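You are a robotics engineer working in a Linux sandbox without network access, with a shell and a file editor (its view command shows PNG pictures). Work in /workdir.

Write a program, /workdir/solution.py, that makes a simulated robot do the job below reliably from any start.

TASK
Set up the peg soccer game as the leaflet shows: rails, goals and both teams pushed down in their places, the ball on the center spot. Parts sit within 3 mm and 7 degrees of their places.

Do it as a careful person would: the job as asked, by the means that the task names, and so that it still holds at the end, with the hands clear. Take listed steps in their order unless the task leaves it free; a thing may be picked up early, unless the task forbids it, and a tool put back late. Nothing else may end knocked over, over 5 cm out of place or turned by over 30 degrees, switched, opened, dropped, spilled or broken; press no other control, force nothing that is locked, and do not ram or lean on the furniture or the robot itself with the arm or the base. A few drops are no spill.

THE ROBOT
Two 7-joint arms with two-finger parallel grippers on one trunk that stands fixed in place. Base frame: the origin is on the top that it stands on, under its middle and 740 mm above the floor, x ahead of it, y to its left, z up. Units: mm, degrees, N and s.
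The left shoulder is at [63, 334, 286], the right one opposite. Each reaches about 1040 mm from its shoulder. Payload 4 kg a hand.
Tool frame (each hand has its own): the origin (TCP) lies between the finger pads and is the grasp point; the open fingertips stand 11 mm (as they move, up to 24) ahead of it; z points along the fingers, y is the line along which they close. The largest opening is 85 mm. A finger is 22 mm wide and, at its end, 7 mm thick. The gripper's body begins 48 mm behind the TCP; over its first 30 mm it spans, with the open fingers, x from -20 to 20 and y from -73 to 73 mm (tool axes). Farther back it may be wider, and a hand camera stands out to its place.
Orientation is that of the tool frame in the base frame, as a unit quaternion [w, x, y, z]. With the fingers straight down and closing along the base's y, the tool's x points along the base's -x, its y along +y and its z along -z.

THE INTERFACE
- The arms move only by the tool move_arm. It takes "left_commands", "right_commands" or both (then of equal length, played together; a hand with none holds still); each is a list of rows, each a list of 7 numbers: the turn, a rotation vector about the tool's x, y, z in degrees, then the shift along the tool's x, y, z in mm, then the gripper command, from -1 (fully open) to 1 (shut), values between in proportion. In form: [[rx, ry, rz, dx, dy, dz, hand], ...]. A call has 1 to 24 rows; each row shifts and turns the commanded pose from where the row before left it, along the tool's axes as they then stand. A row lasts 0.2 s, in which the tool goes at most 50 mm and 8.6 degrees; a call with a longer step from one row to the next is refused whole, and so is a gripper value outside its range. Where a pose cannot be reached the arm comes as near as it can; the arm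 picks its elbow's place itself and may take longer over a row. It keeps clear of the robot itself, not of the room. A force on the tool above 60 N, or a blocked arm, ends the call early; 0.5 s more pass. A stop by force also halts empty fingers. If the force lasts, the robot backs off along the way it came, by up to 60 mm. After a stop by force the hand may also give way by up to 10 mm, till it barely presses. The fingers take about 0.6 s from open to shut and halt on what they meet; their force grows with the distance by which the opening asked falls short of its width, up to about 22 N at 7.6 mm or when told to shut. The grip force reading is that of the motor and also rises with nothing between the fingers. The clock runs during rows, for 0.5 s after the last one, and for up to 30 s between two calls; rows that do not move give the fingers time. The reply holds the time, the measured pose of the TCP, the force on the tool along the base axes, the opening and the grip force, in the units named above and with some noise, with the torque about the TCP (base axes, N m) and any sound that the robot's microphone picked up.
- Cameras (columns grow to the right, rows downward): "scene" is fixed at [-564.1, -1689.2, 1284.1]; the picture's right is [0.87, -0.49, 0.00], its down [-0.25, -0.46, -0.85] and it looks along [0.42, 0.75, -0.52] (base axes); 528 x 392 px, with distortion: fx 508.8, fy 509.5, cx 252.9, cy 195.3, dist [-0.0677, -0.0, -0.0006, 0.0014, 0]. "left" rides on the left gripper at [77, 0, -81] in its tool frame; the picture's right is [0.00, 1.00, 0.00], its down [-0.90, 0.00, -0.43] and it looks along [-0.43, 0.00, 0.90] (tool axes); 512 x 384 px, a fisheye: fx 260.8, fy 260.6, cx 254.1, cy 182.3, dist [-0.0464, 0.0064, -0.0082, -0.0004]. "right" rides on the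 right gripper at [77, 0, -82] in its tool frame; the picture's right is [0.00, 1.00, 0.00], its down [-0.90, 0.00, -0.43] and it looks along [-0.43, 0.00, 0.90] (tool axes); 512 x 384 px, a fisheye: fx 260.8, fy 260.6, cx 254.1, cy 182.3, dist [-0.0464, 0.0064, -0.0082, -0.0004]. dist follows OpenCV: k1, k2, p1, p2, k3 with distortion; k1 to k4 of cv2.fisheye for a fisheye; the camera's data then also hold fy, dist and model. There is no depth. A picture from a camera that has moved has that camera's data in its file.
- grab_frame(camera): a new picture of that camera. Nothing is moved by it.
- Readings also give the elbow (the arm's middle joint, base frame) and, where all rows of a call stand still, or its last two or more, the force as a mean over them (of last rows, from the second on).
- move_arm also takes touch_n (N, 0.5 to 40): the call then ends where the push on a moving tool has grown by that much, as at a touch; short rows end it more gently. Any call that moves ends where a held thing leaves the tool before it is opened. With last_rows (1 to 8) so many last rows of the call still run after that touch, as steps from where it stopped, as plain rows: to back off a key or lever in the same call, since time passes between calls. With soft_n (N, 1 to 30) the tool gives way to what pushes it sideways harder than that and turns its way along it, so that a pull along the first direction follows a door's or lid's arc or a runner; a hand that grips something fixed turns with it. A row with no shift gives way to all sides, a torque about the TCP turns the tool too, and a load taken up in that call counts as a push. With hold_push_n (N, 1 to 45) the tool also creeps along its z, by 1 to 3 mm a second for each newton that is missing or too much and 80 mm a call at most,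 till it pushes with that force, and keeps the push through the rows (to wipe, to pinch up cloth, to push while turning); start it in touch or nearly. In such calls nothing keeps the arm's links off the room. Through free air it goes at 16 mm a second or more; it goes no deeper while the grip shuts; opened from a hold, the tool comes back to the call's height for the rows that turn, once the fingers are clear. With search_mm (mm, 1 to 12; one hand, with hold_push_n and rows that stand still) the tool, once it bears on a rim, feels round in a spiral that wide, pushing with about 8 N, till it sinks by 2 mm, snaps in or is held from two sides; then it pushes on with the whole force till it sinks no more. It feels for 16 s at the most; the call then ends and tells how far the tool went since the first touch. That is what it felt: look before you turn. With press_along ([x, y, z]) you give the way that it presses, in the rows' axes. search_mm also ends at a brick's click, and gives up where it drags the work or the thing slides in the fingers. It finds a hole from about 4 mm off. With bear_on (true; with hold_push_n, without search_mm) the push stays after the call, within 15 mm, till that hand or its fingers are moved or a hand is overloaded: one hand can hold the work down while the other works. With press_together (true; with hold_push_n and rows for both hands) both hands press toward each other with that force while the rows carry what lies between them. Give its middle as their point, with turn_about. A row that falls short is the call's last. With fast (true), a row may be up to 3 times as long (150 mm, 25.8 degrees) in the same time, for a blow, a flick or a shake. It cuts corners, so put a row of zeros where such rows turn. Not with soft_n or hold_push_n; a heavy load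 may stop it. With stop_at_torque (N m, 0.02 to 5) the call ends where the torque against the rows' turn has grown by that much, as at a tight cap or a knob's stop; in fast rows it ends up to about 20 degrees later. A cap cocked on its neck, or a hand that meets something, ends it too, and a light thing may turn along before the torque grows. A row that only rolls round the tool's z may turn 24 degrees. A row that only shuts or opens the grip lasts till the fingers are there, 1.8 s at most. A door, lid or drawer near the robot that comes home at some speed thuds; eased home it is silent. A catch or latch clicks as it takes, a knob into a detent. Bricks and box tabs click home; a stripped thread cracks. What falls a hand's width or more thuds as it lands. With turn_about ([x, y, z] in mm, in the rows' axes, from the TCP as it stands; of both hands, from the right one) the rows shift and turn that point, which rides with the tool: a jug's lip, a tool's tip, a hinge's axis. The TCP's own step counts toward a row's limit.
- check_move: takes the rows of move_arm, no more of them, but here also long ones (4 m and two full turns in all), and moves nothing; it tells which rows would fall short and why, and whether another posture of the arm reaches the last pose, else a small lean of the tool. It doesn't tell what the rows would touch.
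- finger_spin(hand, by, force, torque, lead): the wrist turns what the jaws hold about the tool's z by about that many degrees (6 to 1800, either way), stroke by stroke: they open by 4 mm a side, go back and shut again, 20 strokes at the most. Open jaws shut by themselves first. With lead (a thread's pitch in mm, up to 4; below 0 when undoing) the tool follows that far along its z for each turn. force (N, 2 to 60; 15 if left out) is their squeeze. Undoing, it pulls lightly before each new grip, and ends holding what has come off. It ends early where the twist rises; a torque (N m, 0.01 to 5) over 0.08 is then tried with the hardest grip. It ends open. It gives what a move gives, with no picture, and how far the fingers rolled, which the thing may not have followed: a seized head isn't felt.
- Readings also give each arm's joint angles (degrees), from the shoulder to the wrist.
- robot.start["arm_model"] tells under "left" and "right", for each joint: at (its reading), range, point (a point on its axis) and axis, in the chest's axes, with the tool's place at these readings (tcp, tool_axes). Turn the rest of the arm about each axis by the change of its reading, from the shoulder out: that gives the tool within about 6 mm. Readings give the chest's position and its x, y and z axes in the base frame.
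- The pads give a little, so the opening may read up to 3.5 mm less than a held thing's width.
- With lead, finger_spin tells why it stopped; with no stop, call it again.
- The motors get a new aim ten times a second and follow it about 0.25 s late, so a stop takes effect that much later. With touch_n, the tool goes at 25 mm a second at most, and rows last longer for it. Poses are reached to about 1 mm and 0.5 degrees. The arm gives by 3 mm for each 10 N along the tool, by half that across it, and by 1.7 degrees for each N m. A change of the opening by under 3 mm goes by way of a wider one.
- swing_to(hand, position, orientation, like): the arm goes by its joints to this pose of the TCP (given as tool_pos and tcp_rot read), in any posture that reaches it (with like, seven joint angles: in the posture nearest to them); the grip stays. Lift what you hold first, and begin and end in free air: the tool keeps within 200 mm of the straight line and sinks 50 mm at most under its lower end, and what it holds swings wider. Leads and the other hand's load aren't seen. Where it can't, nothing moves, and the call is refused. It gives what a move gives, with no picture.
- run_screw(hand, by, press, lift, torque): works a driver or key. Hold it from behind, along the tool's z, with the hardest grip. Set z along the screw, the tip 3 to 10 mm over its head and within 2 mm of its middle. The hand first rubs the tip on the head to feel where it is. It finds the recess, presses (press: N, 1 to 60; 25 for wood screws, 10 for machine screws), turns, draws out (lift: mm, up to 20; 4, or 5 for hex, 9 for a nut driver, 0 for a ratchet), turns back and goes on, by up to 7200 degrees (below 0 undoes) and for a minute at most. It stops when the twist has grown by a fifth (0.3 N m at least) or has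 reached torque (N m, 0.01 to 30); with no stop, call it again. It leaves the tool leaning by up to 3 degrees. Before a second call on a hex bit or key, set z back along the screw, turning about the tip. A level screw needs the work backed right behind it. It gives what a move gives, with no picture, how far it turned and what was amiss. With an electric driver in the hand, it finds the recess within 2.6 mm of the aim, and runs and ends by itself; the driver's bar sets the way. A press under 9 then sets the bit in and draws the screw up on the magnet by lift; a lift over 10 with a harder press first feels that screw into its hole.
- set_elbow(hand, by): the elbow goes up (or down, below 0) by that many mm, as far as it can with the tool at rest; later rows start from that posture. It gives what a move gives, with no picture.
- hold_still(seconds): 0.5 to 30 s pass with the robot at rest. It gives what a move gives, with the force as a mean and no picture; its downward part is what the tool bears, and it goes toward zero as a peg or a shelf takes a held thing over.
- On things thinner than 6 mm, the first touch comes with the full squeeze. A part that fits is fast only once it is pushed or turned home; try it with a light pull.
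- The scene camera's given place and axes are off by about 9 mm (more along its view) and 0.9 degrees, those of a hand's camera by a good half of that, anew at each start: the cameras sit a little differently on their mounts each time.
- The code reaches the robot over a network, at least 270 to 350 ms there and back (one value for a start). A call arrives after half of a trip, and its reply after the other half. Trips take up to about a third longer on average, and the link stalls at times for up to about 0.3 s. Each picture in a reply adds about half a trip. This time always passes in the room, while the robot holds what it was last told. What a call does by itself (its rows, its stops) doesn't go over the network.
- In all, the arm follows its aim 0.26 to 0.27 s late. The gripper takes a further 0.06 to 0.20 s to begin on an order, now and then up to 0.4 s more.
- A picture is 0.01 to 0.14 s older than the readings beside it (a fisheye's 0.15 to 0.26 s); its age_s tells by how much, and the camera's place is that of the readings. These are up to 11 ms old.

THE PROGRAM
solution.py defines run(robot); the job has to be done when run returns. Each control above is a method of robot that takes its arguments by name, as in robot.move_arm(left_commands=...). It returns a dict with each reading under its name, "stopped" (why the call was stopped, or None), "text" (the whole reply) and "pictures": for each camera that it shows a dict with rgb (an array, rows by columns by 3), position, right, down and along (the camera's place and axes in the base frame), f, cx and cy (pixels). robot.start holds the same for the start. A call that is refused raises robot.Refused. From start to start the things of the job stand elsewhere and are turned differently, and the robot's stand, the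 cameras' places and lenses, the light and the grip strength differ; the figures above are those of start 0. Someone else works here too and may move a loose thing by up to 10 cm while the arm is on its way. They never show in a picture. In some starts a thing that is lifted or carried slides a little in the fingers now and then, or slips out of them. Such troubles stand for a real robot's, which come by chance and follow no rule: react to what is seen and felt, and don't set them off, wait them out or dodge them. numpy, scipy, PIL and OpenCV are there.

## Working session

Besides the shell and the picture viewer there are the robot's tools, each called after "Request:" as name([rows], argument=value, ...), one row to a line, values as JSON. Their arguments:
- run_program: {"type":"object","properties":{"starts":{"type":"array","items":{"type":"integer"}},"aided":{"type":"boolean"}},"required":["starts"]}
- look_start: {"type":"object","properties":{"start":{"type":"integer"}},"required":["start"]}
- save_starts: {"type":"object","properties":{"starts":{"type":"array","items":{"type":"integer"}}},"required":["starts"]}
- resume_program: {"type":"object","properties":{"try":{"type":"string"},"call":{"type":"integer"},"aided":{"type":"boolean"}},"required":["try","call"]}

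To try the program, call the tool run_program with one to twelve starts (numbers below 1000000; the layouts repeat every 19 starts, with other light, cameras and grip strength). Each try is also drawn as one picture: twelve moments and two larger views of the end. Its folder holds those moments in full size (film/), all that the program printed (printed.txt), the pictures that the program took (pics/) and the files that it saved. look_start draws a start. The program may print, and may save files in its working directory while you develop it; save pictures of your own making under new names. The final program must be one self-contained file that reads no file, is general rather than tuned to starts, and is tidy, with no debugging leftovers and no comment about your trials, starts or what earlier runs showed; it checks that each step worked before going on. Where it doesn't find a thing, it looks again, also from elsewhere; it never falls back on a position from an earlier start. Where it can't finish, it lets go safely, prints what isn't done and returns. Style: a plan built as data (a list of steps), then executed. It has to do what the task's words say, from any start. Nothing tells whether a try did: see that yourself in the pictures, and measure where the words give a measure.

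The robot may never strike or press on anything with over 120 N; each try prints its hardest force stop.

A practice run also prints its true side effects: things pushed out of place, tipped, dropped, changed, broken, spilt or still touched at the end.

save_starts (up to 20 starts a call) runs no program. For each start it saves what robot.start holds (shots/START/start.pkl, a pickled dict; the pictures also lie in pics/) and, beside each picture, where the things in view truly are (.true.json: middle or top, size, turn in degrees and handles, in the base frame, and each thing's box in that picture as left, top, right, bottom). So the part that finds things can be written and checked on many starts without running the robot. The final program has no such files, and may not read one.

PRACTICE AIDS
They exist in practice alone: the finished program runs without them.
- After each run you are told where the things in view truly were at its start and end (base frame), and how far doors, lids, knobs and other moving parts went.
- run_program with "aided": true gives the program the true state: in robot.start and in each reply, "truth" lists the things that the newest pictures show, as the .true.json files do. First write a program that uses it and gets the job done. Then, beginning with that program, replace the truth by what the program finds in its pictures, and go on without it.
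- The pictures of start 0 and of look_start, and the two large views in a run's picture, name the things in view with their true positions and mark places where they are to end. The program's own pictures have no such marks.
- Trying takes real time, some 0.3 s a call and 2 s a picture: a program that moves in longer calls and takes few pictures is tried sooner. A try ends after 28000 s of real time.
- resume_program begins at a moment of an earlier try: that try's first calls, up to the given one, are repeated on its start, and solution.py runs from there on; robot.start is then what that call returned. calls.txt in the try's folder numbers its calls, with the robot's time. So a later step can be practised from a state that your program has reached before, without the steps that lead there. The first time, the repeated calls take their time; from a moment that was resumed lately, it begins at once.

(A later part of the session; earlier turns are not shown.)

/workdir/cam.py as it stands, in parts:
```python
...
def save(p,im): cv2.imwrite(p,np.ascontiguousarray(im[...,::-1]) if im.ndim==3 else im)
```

Request:
run_program(starts=[400,401,402,403,404,405,406,407,408,409])

```text
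start 400: the program ran to its end; ended at 944 s after 483 calls; force stops 0; side effects: none; picture: runs/030_start400/film.png
truly, at the start (base frame, mm): long rail middle [350.0, 255.0, 27.0], turned 6.0 degrees; end rail middle [357.0, 187.0, 20.0], turned 6.0 degrees; white goal middle [290.0, -259.0, 40.0], turned -90.0 degrees; red peg player middle [333.0, -384.0, 27.0], turned -58.0 degrees; red peg player middle [231.0, -334.0, 27.0], turned 134.0 degrees; red peg player middle [382.0, -339.0, 27.0], turned -152.0 degrees; red peg player middle [574.0, -299.0, 27.0], turned -32.0 degrees; long rail middle [346.0, 289.0, 27.0], turned 6.0 degrees; end rail middle [353.0, 221.0, 20.0], turned 6.0 degrees; white goal middle [290.0, -211.0, 40.0], turned -90.0 degrees; blue peg player middle [443.0, -320.0, 9.0], turned 1.0 degrees; blue peg player middle [153.0, -170.0, 27.0], turned -131.0 degrees; blue peg player middle [288.0, -355.0, 27.0], turned -114.0 degrees; blue peg player middle [159.0, -49.0, 27.0], turned -5.0 degrees; white wooden ball middle [221.0, -133.0, 10.0], turned 140.0 degrees; peg soccer leaflet middle [629.0, -5.0, 133.0], turned -90.0 degrees
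truly, at the end (base frame, mm): long rail middle [450.0, -5.0, 29.0], turned -90.0 degrees; end rail middle [365.0, 130.0, 34.0], turned 0.0 degrees; white goal middle [364.0, -119.0, 42.0], turned -90.0 degrees; red peg player middle [365.0, -45.0, 34.0], turned 1.0 degrees; red peg player middle [317.0, 15.0, 34.0], turned 169.0 degrees; red peg player middle [365.0, 80.0, 34.0], turned 159.0 degrees; red peg player middle [413.0, 55.0, 34.0], turned 18.0 degrees; long rail middle [280.0, -5.0, 29.0], turned -90.0 degrees; end rail middle [365.0, -140.0, 34.0], turned 0.0 degrees; white goal middle [365.0, 110.0, 42.0], turned -90.0 degrees; blue peg player middle [413.0, -25.0, 34.0], turned 30.0 degrees; blue peg player middle [317.0, -65.0, 34.0], turned -103.0 degrees; blue peg player middle [365.0, 35.0, 34.0], turned -58.0 degrees; blue peg player middle [365.0, -90.0, 34.0], turned -50.0 degrees; white wooden ball middle [365.0, -5.0, 27.0], turned 140.0 degrees; catch cup middle [255.0, 645.0, 9.0], turned -90.0 degrees
The game is set up.

start 401: the program ran to its end; ended at 945 s after 507 calls; force stops 0; side effects: none; picture: runs/030_start401/film.png
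truly, at the start (base frame, mm): long rail middle [291.0, 275.0, 27.0], turned -5.0 degrees; end rail middle [286.0, 207.0, 20.0], turned -5.0 degrees; white goal middle [290.0, -259.0, 40.0], turned -90.0 degrees; red peg player middle [360.0, -368.0, 27.0], turned 94.0 degrees; red peg player middle [433.0, -311.0, 27.0], turned -116.0 degrees; red peg player middle [196.0, 32.0, 27.0], turned 175.0 degrees; red peg player middle [456.0, -166.0, 20.0], turned -100.0 degrees; long rail middle [294.0, 309.0, 27.0], turned -5.0 degrees; end rail middle [289.0, 241.0, 20.0], turned -5.0 degrees; white goal middle [290.0, -211.0, 40.0], turned -90.0 degrees; blue peg player middle [294.0, -330.0, 27.0], turned 28.0 degrees; blue peg player middle [506.0, -348.0, 27.0], turned -102.0 degrees; blue peg player middle [175.0, -231.0, 27.0], turned -62.0 degrees; white wooden ball middle [413.0, -239.0, 26.0], turned 63.0 degrees; peg soccer leaflet middle [584.0, 59.0, 133.0], turned -90.0 degrees; soccer pitch middle [365.0, -5.0, 9.0], turned -90.0 degrees
truly, at the end (base frame, mm): long rail middle [450.0, -4.0, 29.0], turned -90.0 degrees; end rail middle [365.0, 130.0, 34.0], turned 0.0 degrees; white goal middle [364.0, -120.0, 42.0], turned -90.0 degrees; red peg player middle [365.0, -45.0, 34.0], turned 145.0 degrees; red peg player middle [413.0, 55.0, 34.0], turned -78.0 degrees; red peg player middle [364.0, 80.0, 34.0], turned 88.0 degrees; red peg player middle [317.0, 15.0, 34.0], turned -96.0 degrees; long rail middle [280.0, -5.0, 29.0], turned -90.0 degrees; end rail middle [364.0, -139.0, 34.0], turned -180.0 degrees; white goal middle [364.0, 110.0, 42.0], turned -90.0 degrees; blue peg player middle [365.0, 35.0, 34.0], turned -98.0 degrees; blue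 peg player middle [317.0, -65.0, 34.0], turned 76.0 degrees; blue peg player middle [413.0, -25.0, 34.0], turned -62.0 degrees; blue peg player middle [365.0, -90.0, 34.0], turned -33.0 degrees; white wooden ball middle [365.0, -5.0, 27.0], turned 69.0 degrees; catch cup middle [255.0, 645.0, 9.0], turned -90.0 degrees
The game is set up.

start 402: the program ran to its end; ended at 903 s after 464 calls; force stops 0; side effects: none; picture: runs/030_start402/film.png
truly, at the start (base frame, mm): long rail middle [370.0, 271.0, 27.0], turned 7.0 degrees; end rail middle [379.0, 203.0, 20.0], turned 7.0 degrees; white goal middle [290.0, -259.0, 40.0], turned -90.0 degrees; red peg player middle [491.0, -138.0, 27.0], turned -88.0 degrees; red peg player middle [544.0, -247.0, 27.0], turned 153.0 degrees; red peg player middle [436.0, -365.0, 27.0], turned -75.0 degrees; red peg player middle [387.0, -362.0, 27.0], turned -147.0 degrees; long rail middle [366.0, 304.0, 27.0], turned 7.0 degrees; end rail middle [375.0, 237.0, 20.0], turned 7.0 degrees; white goal middle [290.0, -211.0, 40.0], turned -90.0 degrees; blue peg player middle [159.0, -180.0, 27.0], turned 79.0 degrees; blue peg player middle [175.0, -257.0, 27.0], turned -94.0 degrees; blue peg player middle [351.0, -305.0, 27.0], turned -57.0 degrees; blue peg player middle [158.0, -300.0, 27.0], turned -144.0 degrees; white wooden ball middle [325.0, -347.0, 10.0], turned -141.0 degrees; peg soccer leaflet middle [629.0, -5.0, 133.0], turned -90.0 degrees
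truly, at the end (base frame, mm): long rail middle [450.0, -5.0, 29.0], turned 90.0 degrees; end rail middle [366.0, 130.0, 34.0], turned 0.0 degrees; white goal middle [366.0, -120.0, 42.0], turned -90.0 degrees; red peg player middle [365.0, 80.0, 34.0], turned -14.0 degrees; red peg player middle [317.0, 15.0, 34.0], turned -158.0 degrees; red peg player middle [365.0, -45.0, 34.0], turned -31.0 degrees; red peg player middle [413.0, 55.0, 34.0], turned -108.0 degrees; long rail middle [280.0, -5.0, 29.0], turned -90.0 degrees; end rail middle [365.0, -139.0, 34.0], turned 0.0 degrees; white goal middle [365.0, 110.0, 42.0], turned -90.0 degrees; blue peg player middle [317.0, -65.0, 34.0], turned 109.0 degrees; blue peg player middle [413.0, -25.0, 34.0], turned -86.0 degrees; blue peg player middle [365.0, -90.0, 34.0], turned -40.0 degrees; blue peg player middle [365.0, 35.0, 34.0], turned -106.0 degrees; white wooden ball middle [365.0, -5.0, 27.0], turned -47.0 degrees; catch cup middle [255.0, 645.0, 9.0], turned -90.0 degrees
The game is set up.

start 403: the program ran to its end; ended at 947 s after 525 calls; force stops 0; side effects: none; picture: runs/030_start403/film.png
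truly, at the start (base frame, mm): long rail middle [315.0, 273.0, 27.0], turned 5.0 degrees; end rail middle [322.0, 206.0, 20.0], turned 5.0 degrees; white goal middle [290.0, -259.0, 40.0], turned -90.0 degrees; red peg player middle [244.0, -324.0, 27.0], turned 3.0 degrees; red peg player middle [284.0, -312.0, 27.0], turned -112.0 degrees; red peg player middle [621.0, -282.0, 27.0], turned -56.0 degrees; red peg player middle [179.0, -127.0, 27.0], turned 77.0 degrees; long rail middle [312.0, 307.0, 27.0], turned 5.0 degrees; end rail middle [319.0, 240.0, 20.0], turned 5.0 degrees; white goal middle [290.0, -211.0, 40.0], turned -90.0 degrees; blue peg player middle [364.0, -259.0, 32.0], turned 62.0 degrees; blue peg player middle [340.0, -357.0, 27.0], turned 67.0 degrees; blue peg player middle [106.0, -140.0, 27.0], turned 11.0 degrees; blue peg player middle [103.0, -186.0, 27.0], turned -57.0 degrees; white wooden ball middle [185.0, -300.0, 10.0], turned -135.0 degrees; peg soccer leaflet middle [629.0, -5.0, 133.0], turned -90.0 degrees
truly, at the end (base frame, mm): long rail middle [450.0, -5.0, 29.0], turned -90.0 degrees; end rail middle [365.0, 130.0, 34.0], turned 0.0 degrees; white goal middle [364.0, -120.0, 42.0], turned -90.0 degrees; red peg player middle [365.0, -45.0, 34.0], turned 23.0 degrees; red peg player middle [316.0, 15.0, 34.0], turned -136.0 degrees; red peg player middle [412.0, 55.0, 34.0], turned -19.0 degrees; red peg player middle [364.0, 80.0, 34.0], turned -171.0 degrees; long rail middle [280.0, -4.0, 29.0], turned -90.0 degrees; end rail middle [365.0, -139.0, 34.0], turned 180.0 degrees; white goal middle [364.0, 110.0, 42.0], turned -90.0 degrees; blue peg player middle [365.0, -90.0, 34.0], turned 81.0 degrees;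 blue peg player middle [412.0, -25.0, 34.0], turned 119.0 degrees; blue peg player middle [317.0, -65.0, 34.0], turned 22.0 degrees; blue peg player middle [365.0, 35.0, 34.0], turned -14.0 degrees; white wooden ball middle [364.0, -5.0, 27.0], turned -111.0 degrees; red end cap middle [255.0, 575.0, 7.0], turned 90.0 degrees
The game is set up.

start 404: the program ran to its end; ended at 1034 s after 554 calls; force stops 0; side effects: none; picture: runs/030_start404/film.png
truly, at the start (base frame, mm): long rail middle [339.0, 267.0, 27.0], turned -1.0 degrees; end rail middle [337.0, 199.0, 20.0], turned -1.0 degrees; white goal middle [290.0, -259.0, 40.0], turned -90.0 degrees; red peg player middle [455.0, -383.0, 27.0], turned -170.0 degrees; red peg player middle [515.0, -320.0, 9.0], turned -180.0 degrees; red peg player middle [499.0, -169.0, 27.0], turned -35.0 degrees; red peg player middle [317.0, -320.0, 27.0], turned 41.0 degrees; long rail middle [339.0, 301.0, 27.0], turned -1.0 degrees; end rail middle [338.0, 233.0, 20.0], turned -1.0 degrees; white goal middle [290.0, -211.0, 40.0], turned -90.0 degrees; blue peg player middle [371.0, -355.0, 27.0], turned -146.0 degrees; blue peg player middle [196.0, -7.0, 27.0], turned -163.0 degrees; blue peg player middle [473.0, -327.0, 27.0], turned -104.0 degrees; blue peg player middle [494.0, -3.0, 27.0], turned 57.0 degrees; white wooden ball middle [243.0, -99.0, 10.0], turned 30.0 degrees; soccer pitch middle [365.0, -5.0, 9.0], turned -90.0 degrees
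truly, at the end (base frame, mm): long rail middle [450.0, -5.0, 29.0], turned -90.0 degrees; end rail middle [365.0, 130.0, 34.0], turned 0.0 degrees; white goal middle [365.0, -120.0, 42.0], turned -90.0 degrees; red peg player middle [413.0, 55.0, 34.0], turned -120.0 degrees; red peg player middle [365.0, -45.0, 34.0], turned -104.0 degrees; red peg player middle [365.0, 80.0, 34.0], turned 154.0 degrees; red peg player middle [317.0, 15.0, 34.0], turned 86.0 degrees; long rail middle [280.0, -5.0, 29.0], turned -90.0 degrees; end rail middle [364.0, -140.0, 34.0], turned 180.0 degrees; white goal middle [365.0, 109.0, 42.0], turned -90.0 degrees; blue peg player middle [365.0, 35.0, 34.0], turned -60.0 degrees; blue peg player middle [317.0, -65.0, 34.0], turned -113.0 degrees; blue peg player middle [413.0, -25.0, 34.0], turned -71.0 degrees; blue peg player middle [365.0, -90.0, 34.0], turned 4.0 degrees; white wooden ball middle [365.0, -5.0, 27.0], turned -18.0 degrees; red end cap middle [255.0, 575.0, 7.0], turned 90.0 degrees
The game is set up.

start 405: the program ran to its end; ended at 1009 s after 543 calls; force stops 0; side effects: none; picture: runs/030_start405/film.png
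truly, at the start (base frame, mm): long rail middle [385.0, 288.0, 27.0], turned 4.0 degrees; end rail middle [390.0, 220.0, 20.0], turned 4.0 degrees; white goal middle [290.0, -259.0, 40.0], turned -90.0 degrees; red peg player middle [499.0, 66.0, 27.0], turned 97.0 degrees; red peg player middle [223.0, -28.0, 27.0], turned 155.0 degrees; red peg player middle [237.0, -328.0, 27.0], turned -109.0 degrees; red peg player middle [444.0, -345.0, 27.0], turned 154.0 degrees; long rail middle [382.0, 321.0, 27.0], turned 4.0 degrees; end rail middle [387.0, 254.0, 20.0], turned 4.0 degrees; white goal middle [290.0, -211.0, 40.0], turned -90.0 degrees; blue peg player middle [449.0, -166.0, 19.0], turned -156.0 degrees; blue peg player middle [291.0, -321.0, 27.0], turned -80.0 degrees; blue peg player middle [184.0, -128.0, 27.0], turned 7.0 degrees; blue peg player middle [435.0, -385.0, 27.0], turned 174.0 degrees; white wooden ball middle [494.0, -176.0, 10.0], turned 174.0 degrees; peg soccer leaflet middle [629.0, -5.0, 133.0], turned -90.0 degrees
truly, at the end (base frame, mm): long rail middle [450.0, -4.0, 29.0], turned 90.0 degrees; end rail middle [365.0, 131.0, 34.0], turned 0.0 degrees; white goal middle [366.0, -120.0, 42.0], turned -90.0 degrees; red peg player middle [365.0, 80.0, 34.0], turned 165.0 degrees; red peg player middle [318.0, 15.0, 34.0], turned 133.0 degrees; red peg player middle [366.0, -44.0, 34.0], turned -87.0 degrees; red peg player middle [413.0, 55.0, 34.0], turned -152.0 degrees; long rail middle [280.0, -4.0, 29.0], turned -90.0 degrees; end rail middle [365.0, -139.0, 34.0], turned 0.0 degrees; white goal middle [365.0, 111.0, 42.0], turned -90.0 degrees; blue peg player middle [414.0, -25.0, 34.0], turned -88.0 degrees; blue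 peg player middle [317.0, -65.0, 34.0], turned -96.0 degrees; blue peg player middle [366.0, -89.0, 34.0], turned 78.0 degrees; blue peg player middle [365.0, 35.0, 34.0], turned -126.0 degrees; white wooden ball middle [365.0, -5.0, 27.0], turned -156.0 degrees; catch cup middle [255.0, 645.0, 9.0], turned -90.0 degrees
The game is set up.

start 406: the program ran to its end; ended at 847 s after 469 calls; force stops 0; side effects: none; picture: runs/030_start406/film.png
truly, at the start (base frame, mm): long rail middle [353.0, 272.0, 27.0], turned -4.0 degrees; end rail middle [348.0, 204.0, 20.0], turned -4.0 degrees; white goal middle [290.0, -259.0, 40.0], turned -90.0 degrees; red peg player middle [283.0, -345.0, 27.0], turned 156.0 degrees; red peg player middle [180.0, -38.0, 27.0], turned -68.0 degrees; red peg player middle [409.0, -352.0, 27.0], turned -73.0 degrees; red peg player middle [140.0, -94.0, 27.0], turned -27.0 degrees; long rail middle [355.0, 306.0, 27.0], turned -4.0 degrees; end rail middle [350.0, 238.0, 20.0], turned -4.0 degrees; white goal middle [290.0, -211.0, 40.0], turned -90.0 degrees; blue peg player middle [490.0, -211.0, 32.0], turned -90.0 degrees; blue peg player middle [526.0, -325.0, 27.0], turned 31.0 degrees; blue peg player middle [476.0, -361.0, 27.0], turned -71.0 degrees; blue peg player middle [515.0, -366.0, 27.0], turned -102.0 degrees; white wooden ball middle [293.0, -174.0, 10.0], turned 15.0 degrees; peg soccer leaflet middle [629.0, -5.0, 133.0], turned -90.0 degrees
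truly, at the end (base frame, mm): long rail middle [450.0, -5.0, 29.0], turned -90.0 degrees; end rail middle [365.0, 130.0, 34.0], turned 0.0 degrees; white goal middle [364.0, -120.0, 42.0], turned -90.0 degrees; red peg player middle [365.0, -45.0, 34.0], turned -154.0 degrees; red peg player middle [365.0, 80.0, 34.0], turned 22.0 degrees; red peg player middle [413.0, 55.0, 34.0], turned -26.0 degrees; red peg player middle [317.0, 15.0, 34.0], turned -40.0 degrees; long rail middle [280.0, -6.0, 29.0], turned -90.0 degrees; end rail middle [364.0, -140.0, 34.0], turned 0.0 degrees; white goal middle [365.0, 110.0, 42.0], turned -90.0 degrees; blue peg player middle [365.0, -90.0, 34.0], turned 20.0 degrees; blue peg player middle [317.0, -65.0, 34.0], turned 136.0 degrees; blue peg player middle [412.0, -25.0, 34.0], turned -39.0 degrees; blue peg player middle [365.0, 35.0, 34.0], turned -53.0 degrees; white wooden ball middle [365.0, -5.0, 27.0], turned 32.0 degrees; catch cup middle [255.0, 645.0, 9.0], turned -90.0 degrees
The game is set up.

start 407: the program ran to its end; ended at 916 s after 491 calls; force stops 0; side effects: none; picture: runs/030_start407/film.png
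truly, at the start (base frame, mm): long rail middle [349.0, 248.0, 27.0], turned -1.0 degrees; end rail middle [348.0, 180.0, 20.0], turned -1.0 degrees; white goal middle [290.0, -259.0, 40.0], turned -90.0 degrees; red peg player middle [203.0, -362.0, 27.0], turned -130.0 degrees; red peg player middle [99.0, -220.0, 27.0], turned 72.0 degrees; red peg player middle [377.0, -180.0, 27.0], turned 71.0 degrees; red peg player middle [553.0, -314.0, 27.0], turned 17.0 degrees; long rail middle [350.0, 282.0, 27.0], turned -1.0 degrees; end rail middle [349.0, 214.0, 20.0], turned -1.0 degrees; white goal middle [290.0, -211.0, 40.0], turned -90.0 degrees; blue peg player middle [276.0, -343.0, 27.0], turned -56.0 degrees; blue peg player middle [445.0, -181.0, 27.0], turned -105.0 degrees; blue peg player middle [103.0, -73.0, 27.0], turned -151.0 degrees; blue peg player middle [344.0, -366.0, 27.0], turned 81.0 degrees; white wooden ball middle [377.0, -295.0, 10.0], turned 94.0 degrees; peg soccer leaflet middle [629.0, -5.0, 133.0], turned -90.0 degrees
truly, at the end (base frame, mm): long rail middle [450.0, -5.0, 29.0], turned -90.0 degrees; end rail middle [365.0, 130.0, 34.0], turned 0.0 degrees; white goal middle [365.0, -120.0, 42.0], turned -90.0 degrees; red peg player middle [365.0, -45.0, 34.0], turned -101.0 degrees; red peg player middle [317.0, 15.0, 34.0], turned 92.0 degrees; red peg player middle [413.0, 55.0, 34.0], turned 36.0 degrees; long rail middle [280.0, -5.0, 29.0], turned -90.0 degrees; end rail middle [365.0, -140.0, 34.0], turned 180.0 degrees; white goal middle [365.0, 110.0, 42.0], turned -90.0 degrees; blue peg player middle [413.0, -26.0, 34.0], turned -31.0 degrees; blue peg player middle [365.0, -90.0, 34.0], turned -100.0 degrees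; blue peg player middle [317.0, -66.0, 34.0], turned -88.0 degrees; blue peg player middle [365.0, 35.0, 34.0], turned 114.0 degrees; white wooden ball middle [365.0, -5.0, 27.0], turned 132.0 degrees; marble run base middle [365.0, 645.0, 123.0], turned -90.0 degrees; marble chute middle [365.0, 837.0, 34.0], turned -180.0 degrees
The game is set up.

start 408: the program ran to its end; ended at 1296 s after 667 calls; force stops 0; side effects: none; picture: runs/030_start408/film.png
truly, at the start (base frame, mm): long rail middle [284.0, -58.0, 27.0], turned 1.0 degrees; end rail middle [285.0, -126.0, 20.0], turned 1.0 degrees; white goal middle [240.0, -609.0, 40.0], turned -90.0 degrees; red peg player middle [281.0, -692.0, 27.0], turned 50.0 degrees; red peg player middle [241.0, -667.0, 27.0], turned -2.0 degrees; red peg player middle [166.0, -461.0, 27.0], turned 77.0 degrees; red peg player middle [449.0, -335.0, 27.0], turned -114.0 degrees; long rail middle [283.0, -24.0, 27.0], turned 1.0 degrees; end rail middle [284.0, -92.0, 20.0], turned 1.0 degrees; white goal middle [240.0, -561.0, 40.0], turned -90.0 degrees; blue peg player middle [549.0, -632.0, 27.0], turned 113.0 degrees; blue peg player middle [98.0, -574.0, 27.0], turned -167.0 degrees; blue peg player middle [56.0, -613.0, 27.0], turned -132.0 degrees; blue peg player middle [140.0, -523.0, 27.0], turned -72.0 degrees; white wooden ball middle [168.0, -405.0, 10.0], turned -165.0 degrees; long spacer middle [420.0, 39.0, 40.0], turned -90.0 degrees
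truly, at the end (base frame, mm): long rail middle [400.0, -355.0, 29.0], turned 90.0 degrees; end rail middle [314.0, -220.0, 34.0], turned 0.0 degrees; white goal middle [315.0, -470.0, 42.0], turned -90.0 degrees; red peg player middle [315.0, -395.0, 34.0], turned 97.0 degrees; red peg player middle [363.0, -295.0, 34.0], turned 33.0 degrees; red peg player middle [267.0, -335.0, 34.0], turned 129.0 degrees; red peg player middle [315.0, -270.0, 34.0], turned -37.0 degrees; long rail middle [230.0, -355.0, 29.0], turned -90.0 degrees; end rail middle [315.0, -490.0, 34.0], turned 0.0 degrees; white goal middle [316.0, -240.0, 42.0], turned -90.0 degrees; blue peg player middle [363.0, -375.0, 34.0], turned 136.0 degrees; blue peg player middle [267.0, -415.0, 34.0], turned -122.0 degrees; blue peg player middle [315.0, -315.0, 34.0], turned -169.0 degrees; blue peg player middle [315.0, -440.0, 34.0], turned 90.0 degrees; white wooden ball middle [315.0, -355.0, 27.0], turned -164.0 degrees; marble chute middle [315.0, 583.0, 34.0], turned 180.0 degrees
blue player at (0, 40): the blue player slipped out of the fingers
blue player at (0, 40): the blue player is not where it was
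The game is set up.

start 409: the program ran to its end; ended at 885 s after 470 calls; force stops 0; side effects: none; picture: runs/030_start409/film.png
truly, at the start (base frame, mm): long rail middle [301.0, 261.0, 27.0], turned -7.0 degrees; end rail middle [293.0, 193.0, 20.0], turned -7.0 degrees; white goal middle [264.0, -257.0, 40.0], turned -91.0 degrees; red peg player middle [451.0, -353.0, 27.0], turned 0.0 degrees; red peg player middle [163.0, -143.0, 27.0], turned 79.0 degrees; red peg player middle [174.0, -9.0, 27.0], turned 7.0 degrees; red peg player middle [499.0, -79.0, 27.0], turned -115.0 degrees; long rail middle [305.0, 294.0, 27.0], turned -7.0 degrees; end rail middle [297.0, 227.0, 20.0], turned -7.0 degrees; white goal middle [265.0, -209.0, 40.0], turned -91.0 degrees; blue peg player middle [498.0, -144.0, 27.0], turned 163.0 degrees; blue peg player middle [390.0, -362.0, 27.0], turned 81.0 degrees; blue peg player middle [464.0, -312.0, 27.0], turned -89.0 degrees; blue peg player middle [296.0, -387.0, 27.0], turned 109.0 degrees; white wooden ball middle [180.0, -282.0, 10.0], turned -8.0 degrees; peg soccer leaflet middle [629.0, -5.0, 133.0], turned -90.0 degrees
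truly, at the end (base frame, mm): long rail middle [450.0, -4.0, 29.0], turned -90.0 degrees; end rail middle [366.0, 130.0, 34.0], turned 0.0 degrees; white goal middle [365.0, -120.0, 42.0], turned -90.0 degrees; red peg player middle [365.0, -45.0, 34.0], turned 46.0 degrees; red peg player middle [413.0, 55.0, 34.0], turned 117.0 degrees; red peg player middle [317.0, 15.0, 34.0], turned -16.0 degrees; red peg player middle [365.0, 80.0, 34.0], turned -33.0 degrees; long rail middle [280.0, -4.0, 29.0], turned -90.0 degrees; end rail middle [365.0, -139.0, 34.0], turned -180.0 degrees; white goal middle [364.0, 110.0, 42.0], turned -90.0 degrees; blue peg player middle [365.0, -90.0, 34.0], turned 113.0 degrees; blue peg player middle [413.0, -25.0, 34.0], turned 140.0 degrees; blue peg player middle [317.0, -65.0, 34.0], turned -19.0 degrees; blue peg player middle [365.0, 35.0, 34.0], turned -172.0 degrees; white wooden ball middle [365.0, -5.0, 27.0], turned 28.0 degrees; catch cup middle [255.0, 645.0, 9.0], turned -90.0 degrees
The game is set up.
```

```bash
cd /workdir; ls runs/030_start407/ ; ls runs/030_start407/pics | tail -20; tail -30 runs/030_start407/printed.txt; cmp solution.py clean_030.py && echo same
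```

```text
calls.txt
film
film.png
pics
printed.txt
solution.py
499_right.json
499_right.png
506_right.json
506_right.png
511_right.json
511_right.png
514_right.json
514_right.png
523_right.json
523_right.png
529_right.json
529_right.png
532_right.json
532_right.png
535_right.json
535_right.png
538_right.json
538_right.png
541_right.json
541_right.png
The game is set up.
same
```

View /workdir/runs/030_start407/film.png

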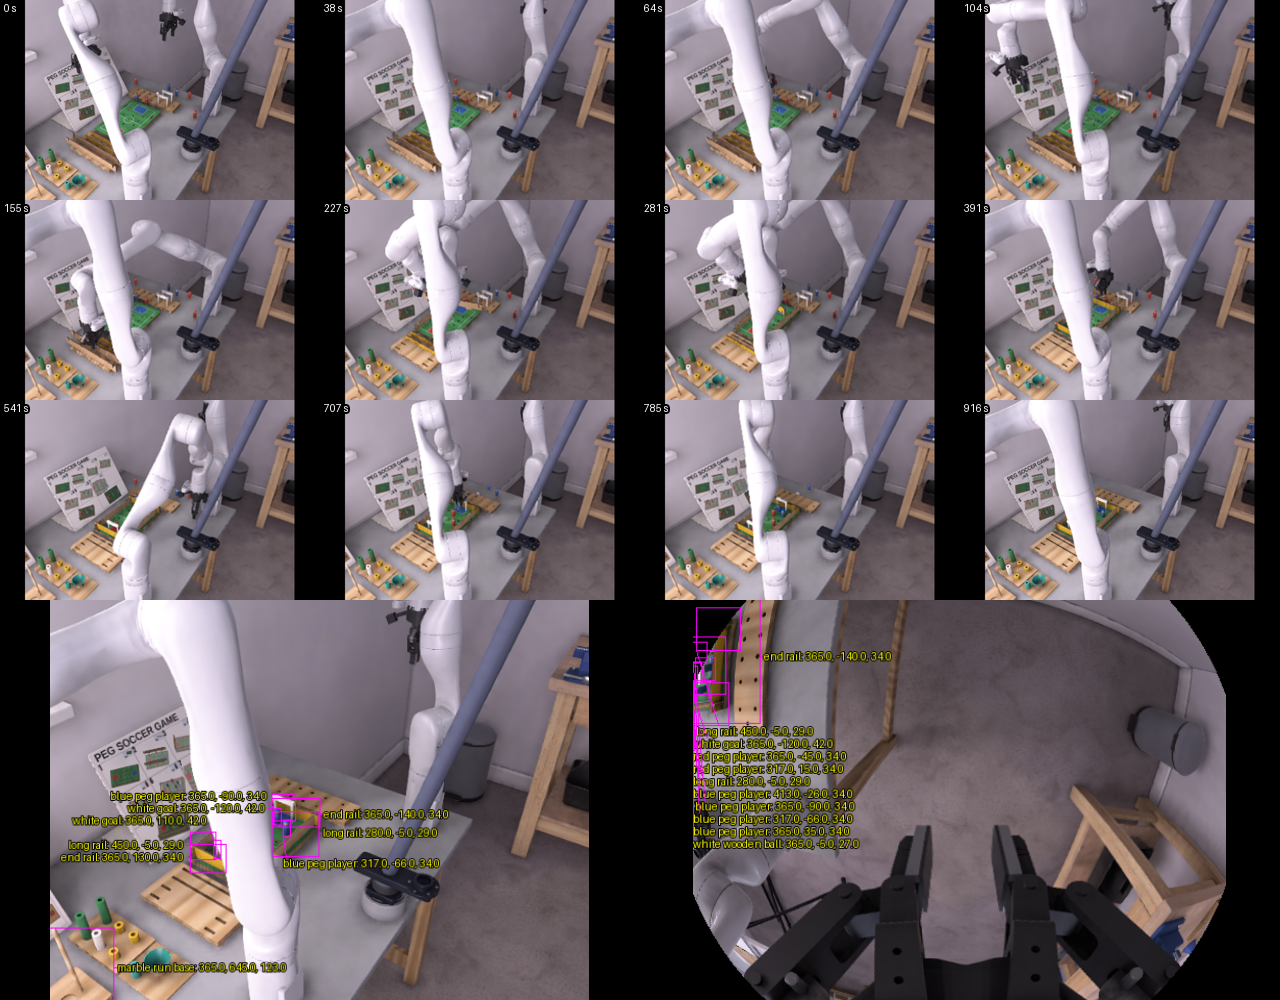

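```bash
cd /workdir; python3 -c "
from PIL import Image
ns=['529','532','535','538','541','523']
ims=[Image.open(f'runs/030_start407/pics/{n}_right.png') for n in ns]
w,h=ims[0].size
o=Image.new('RGB',(w*3,h*2))
for i,m in enumerate(ims): o.paste(m,((i%3)*w,(i//3)*h))
o.save('/tmp/m407.png')
"; ls runs/030_start407/film
```

```text
00_0s.png
01_38s.png
02_64s.png
03_104s.png
04_155s.png
05_227s.png
06_281s.png
07_391s.png
08_541s.png
09_707s.png
10_785s.png
11_916s.png
```

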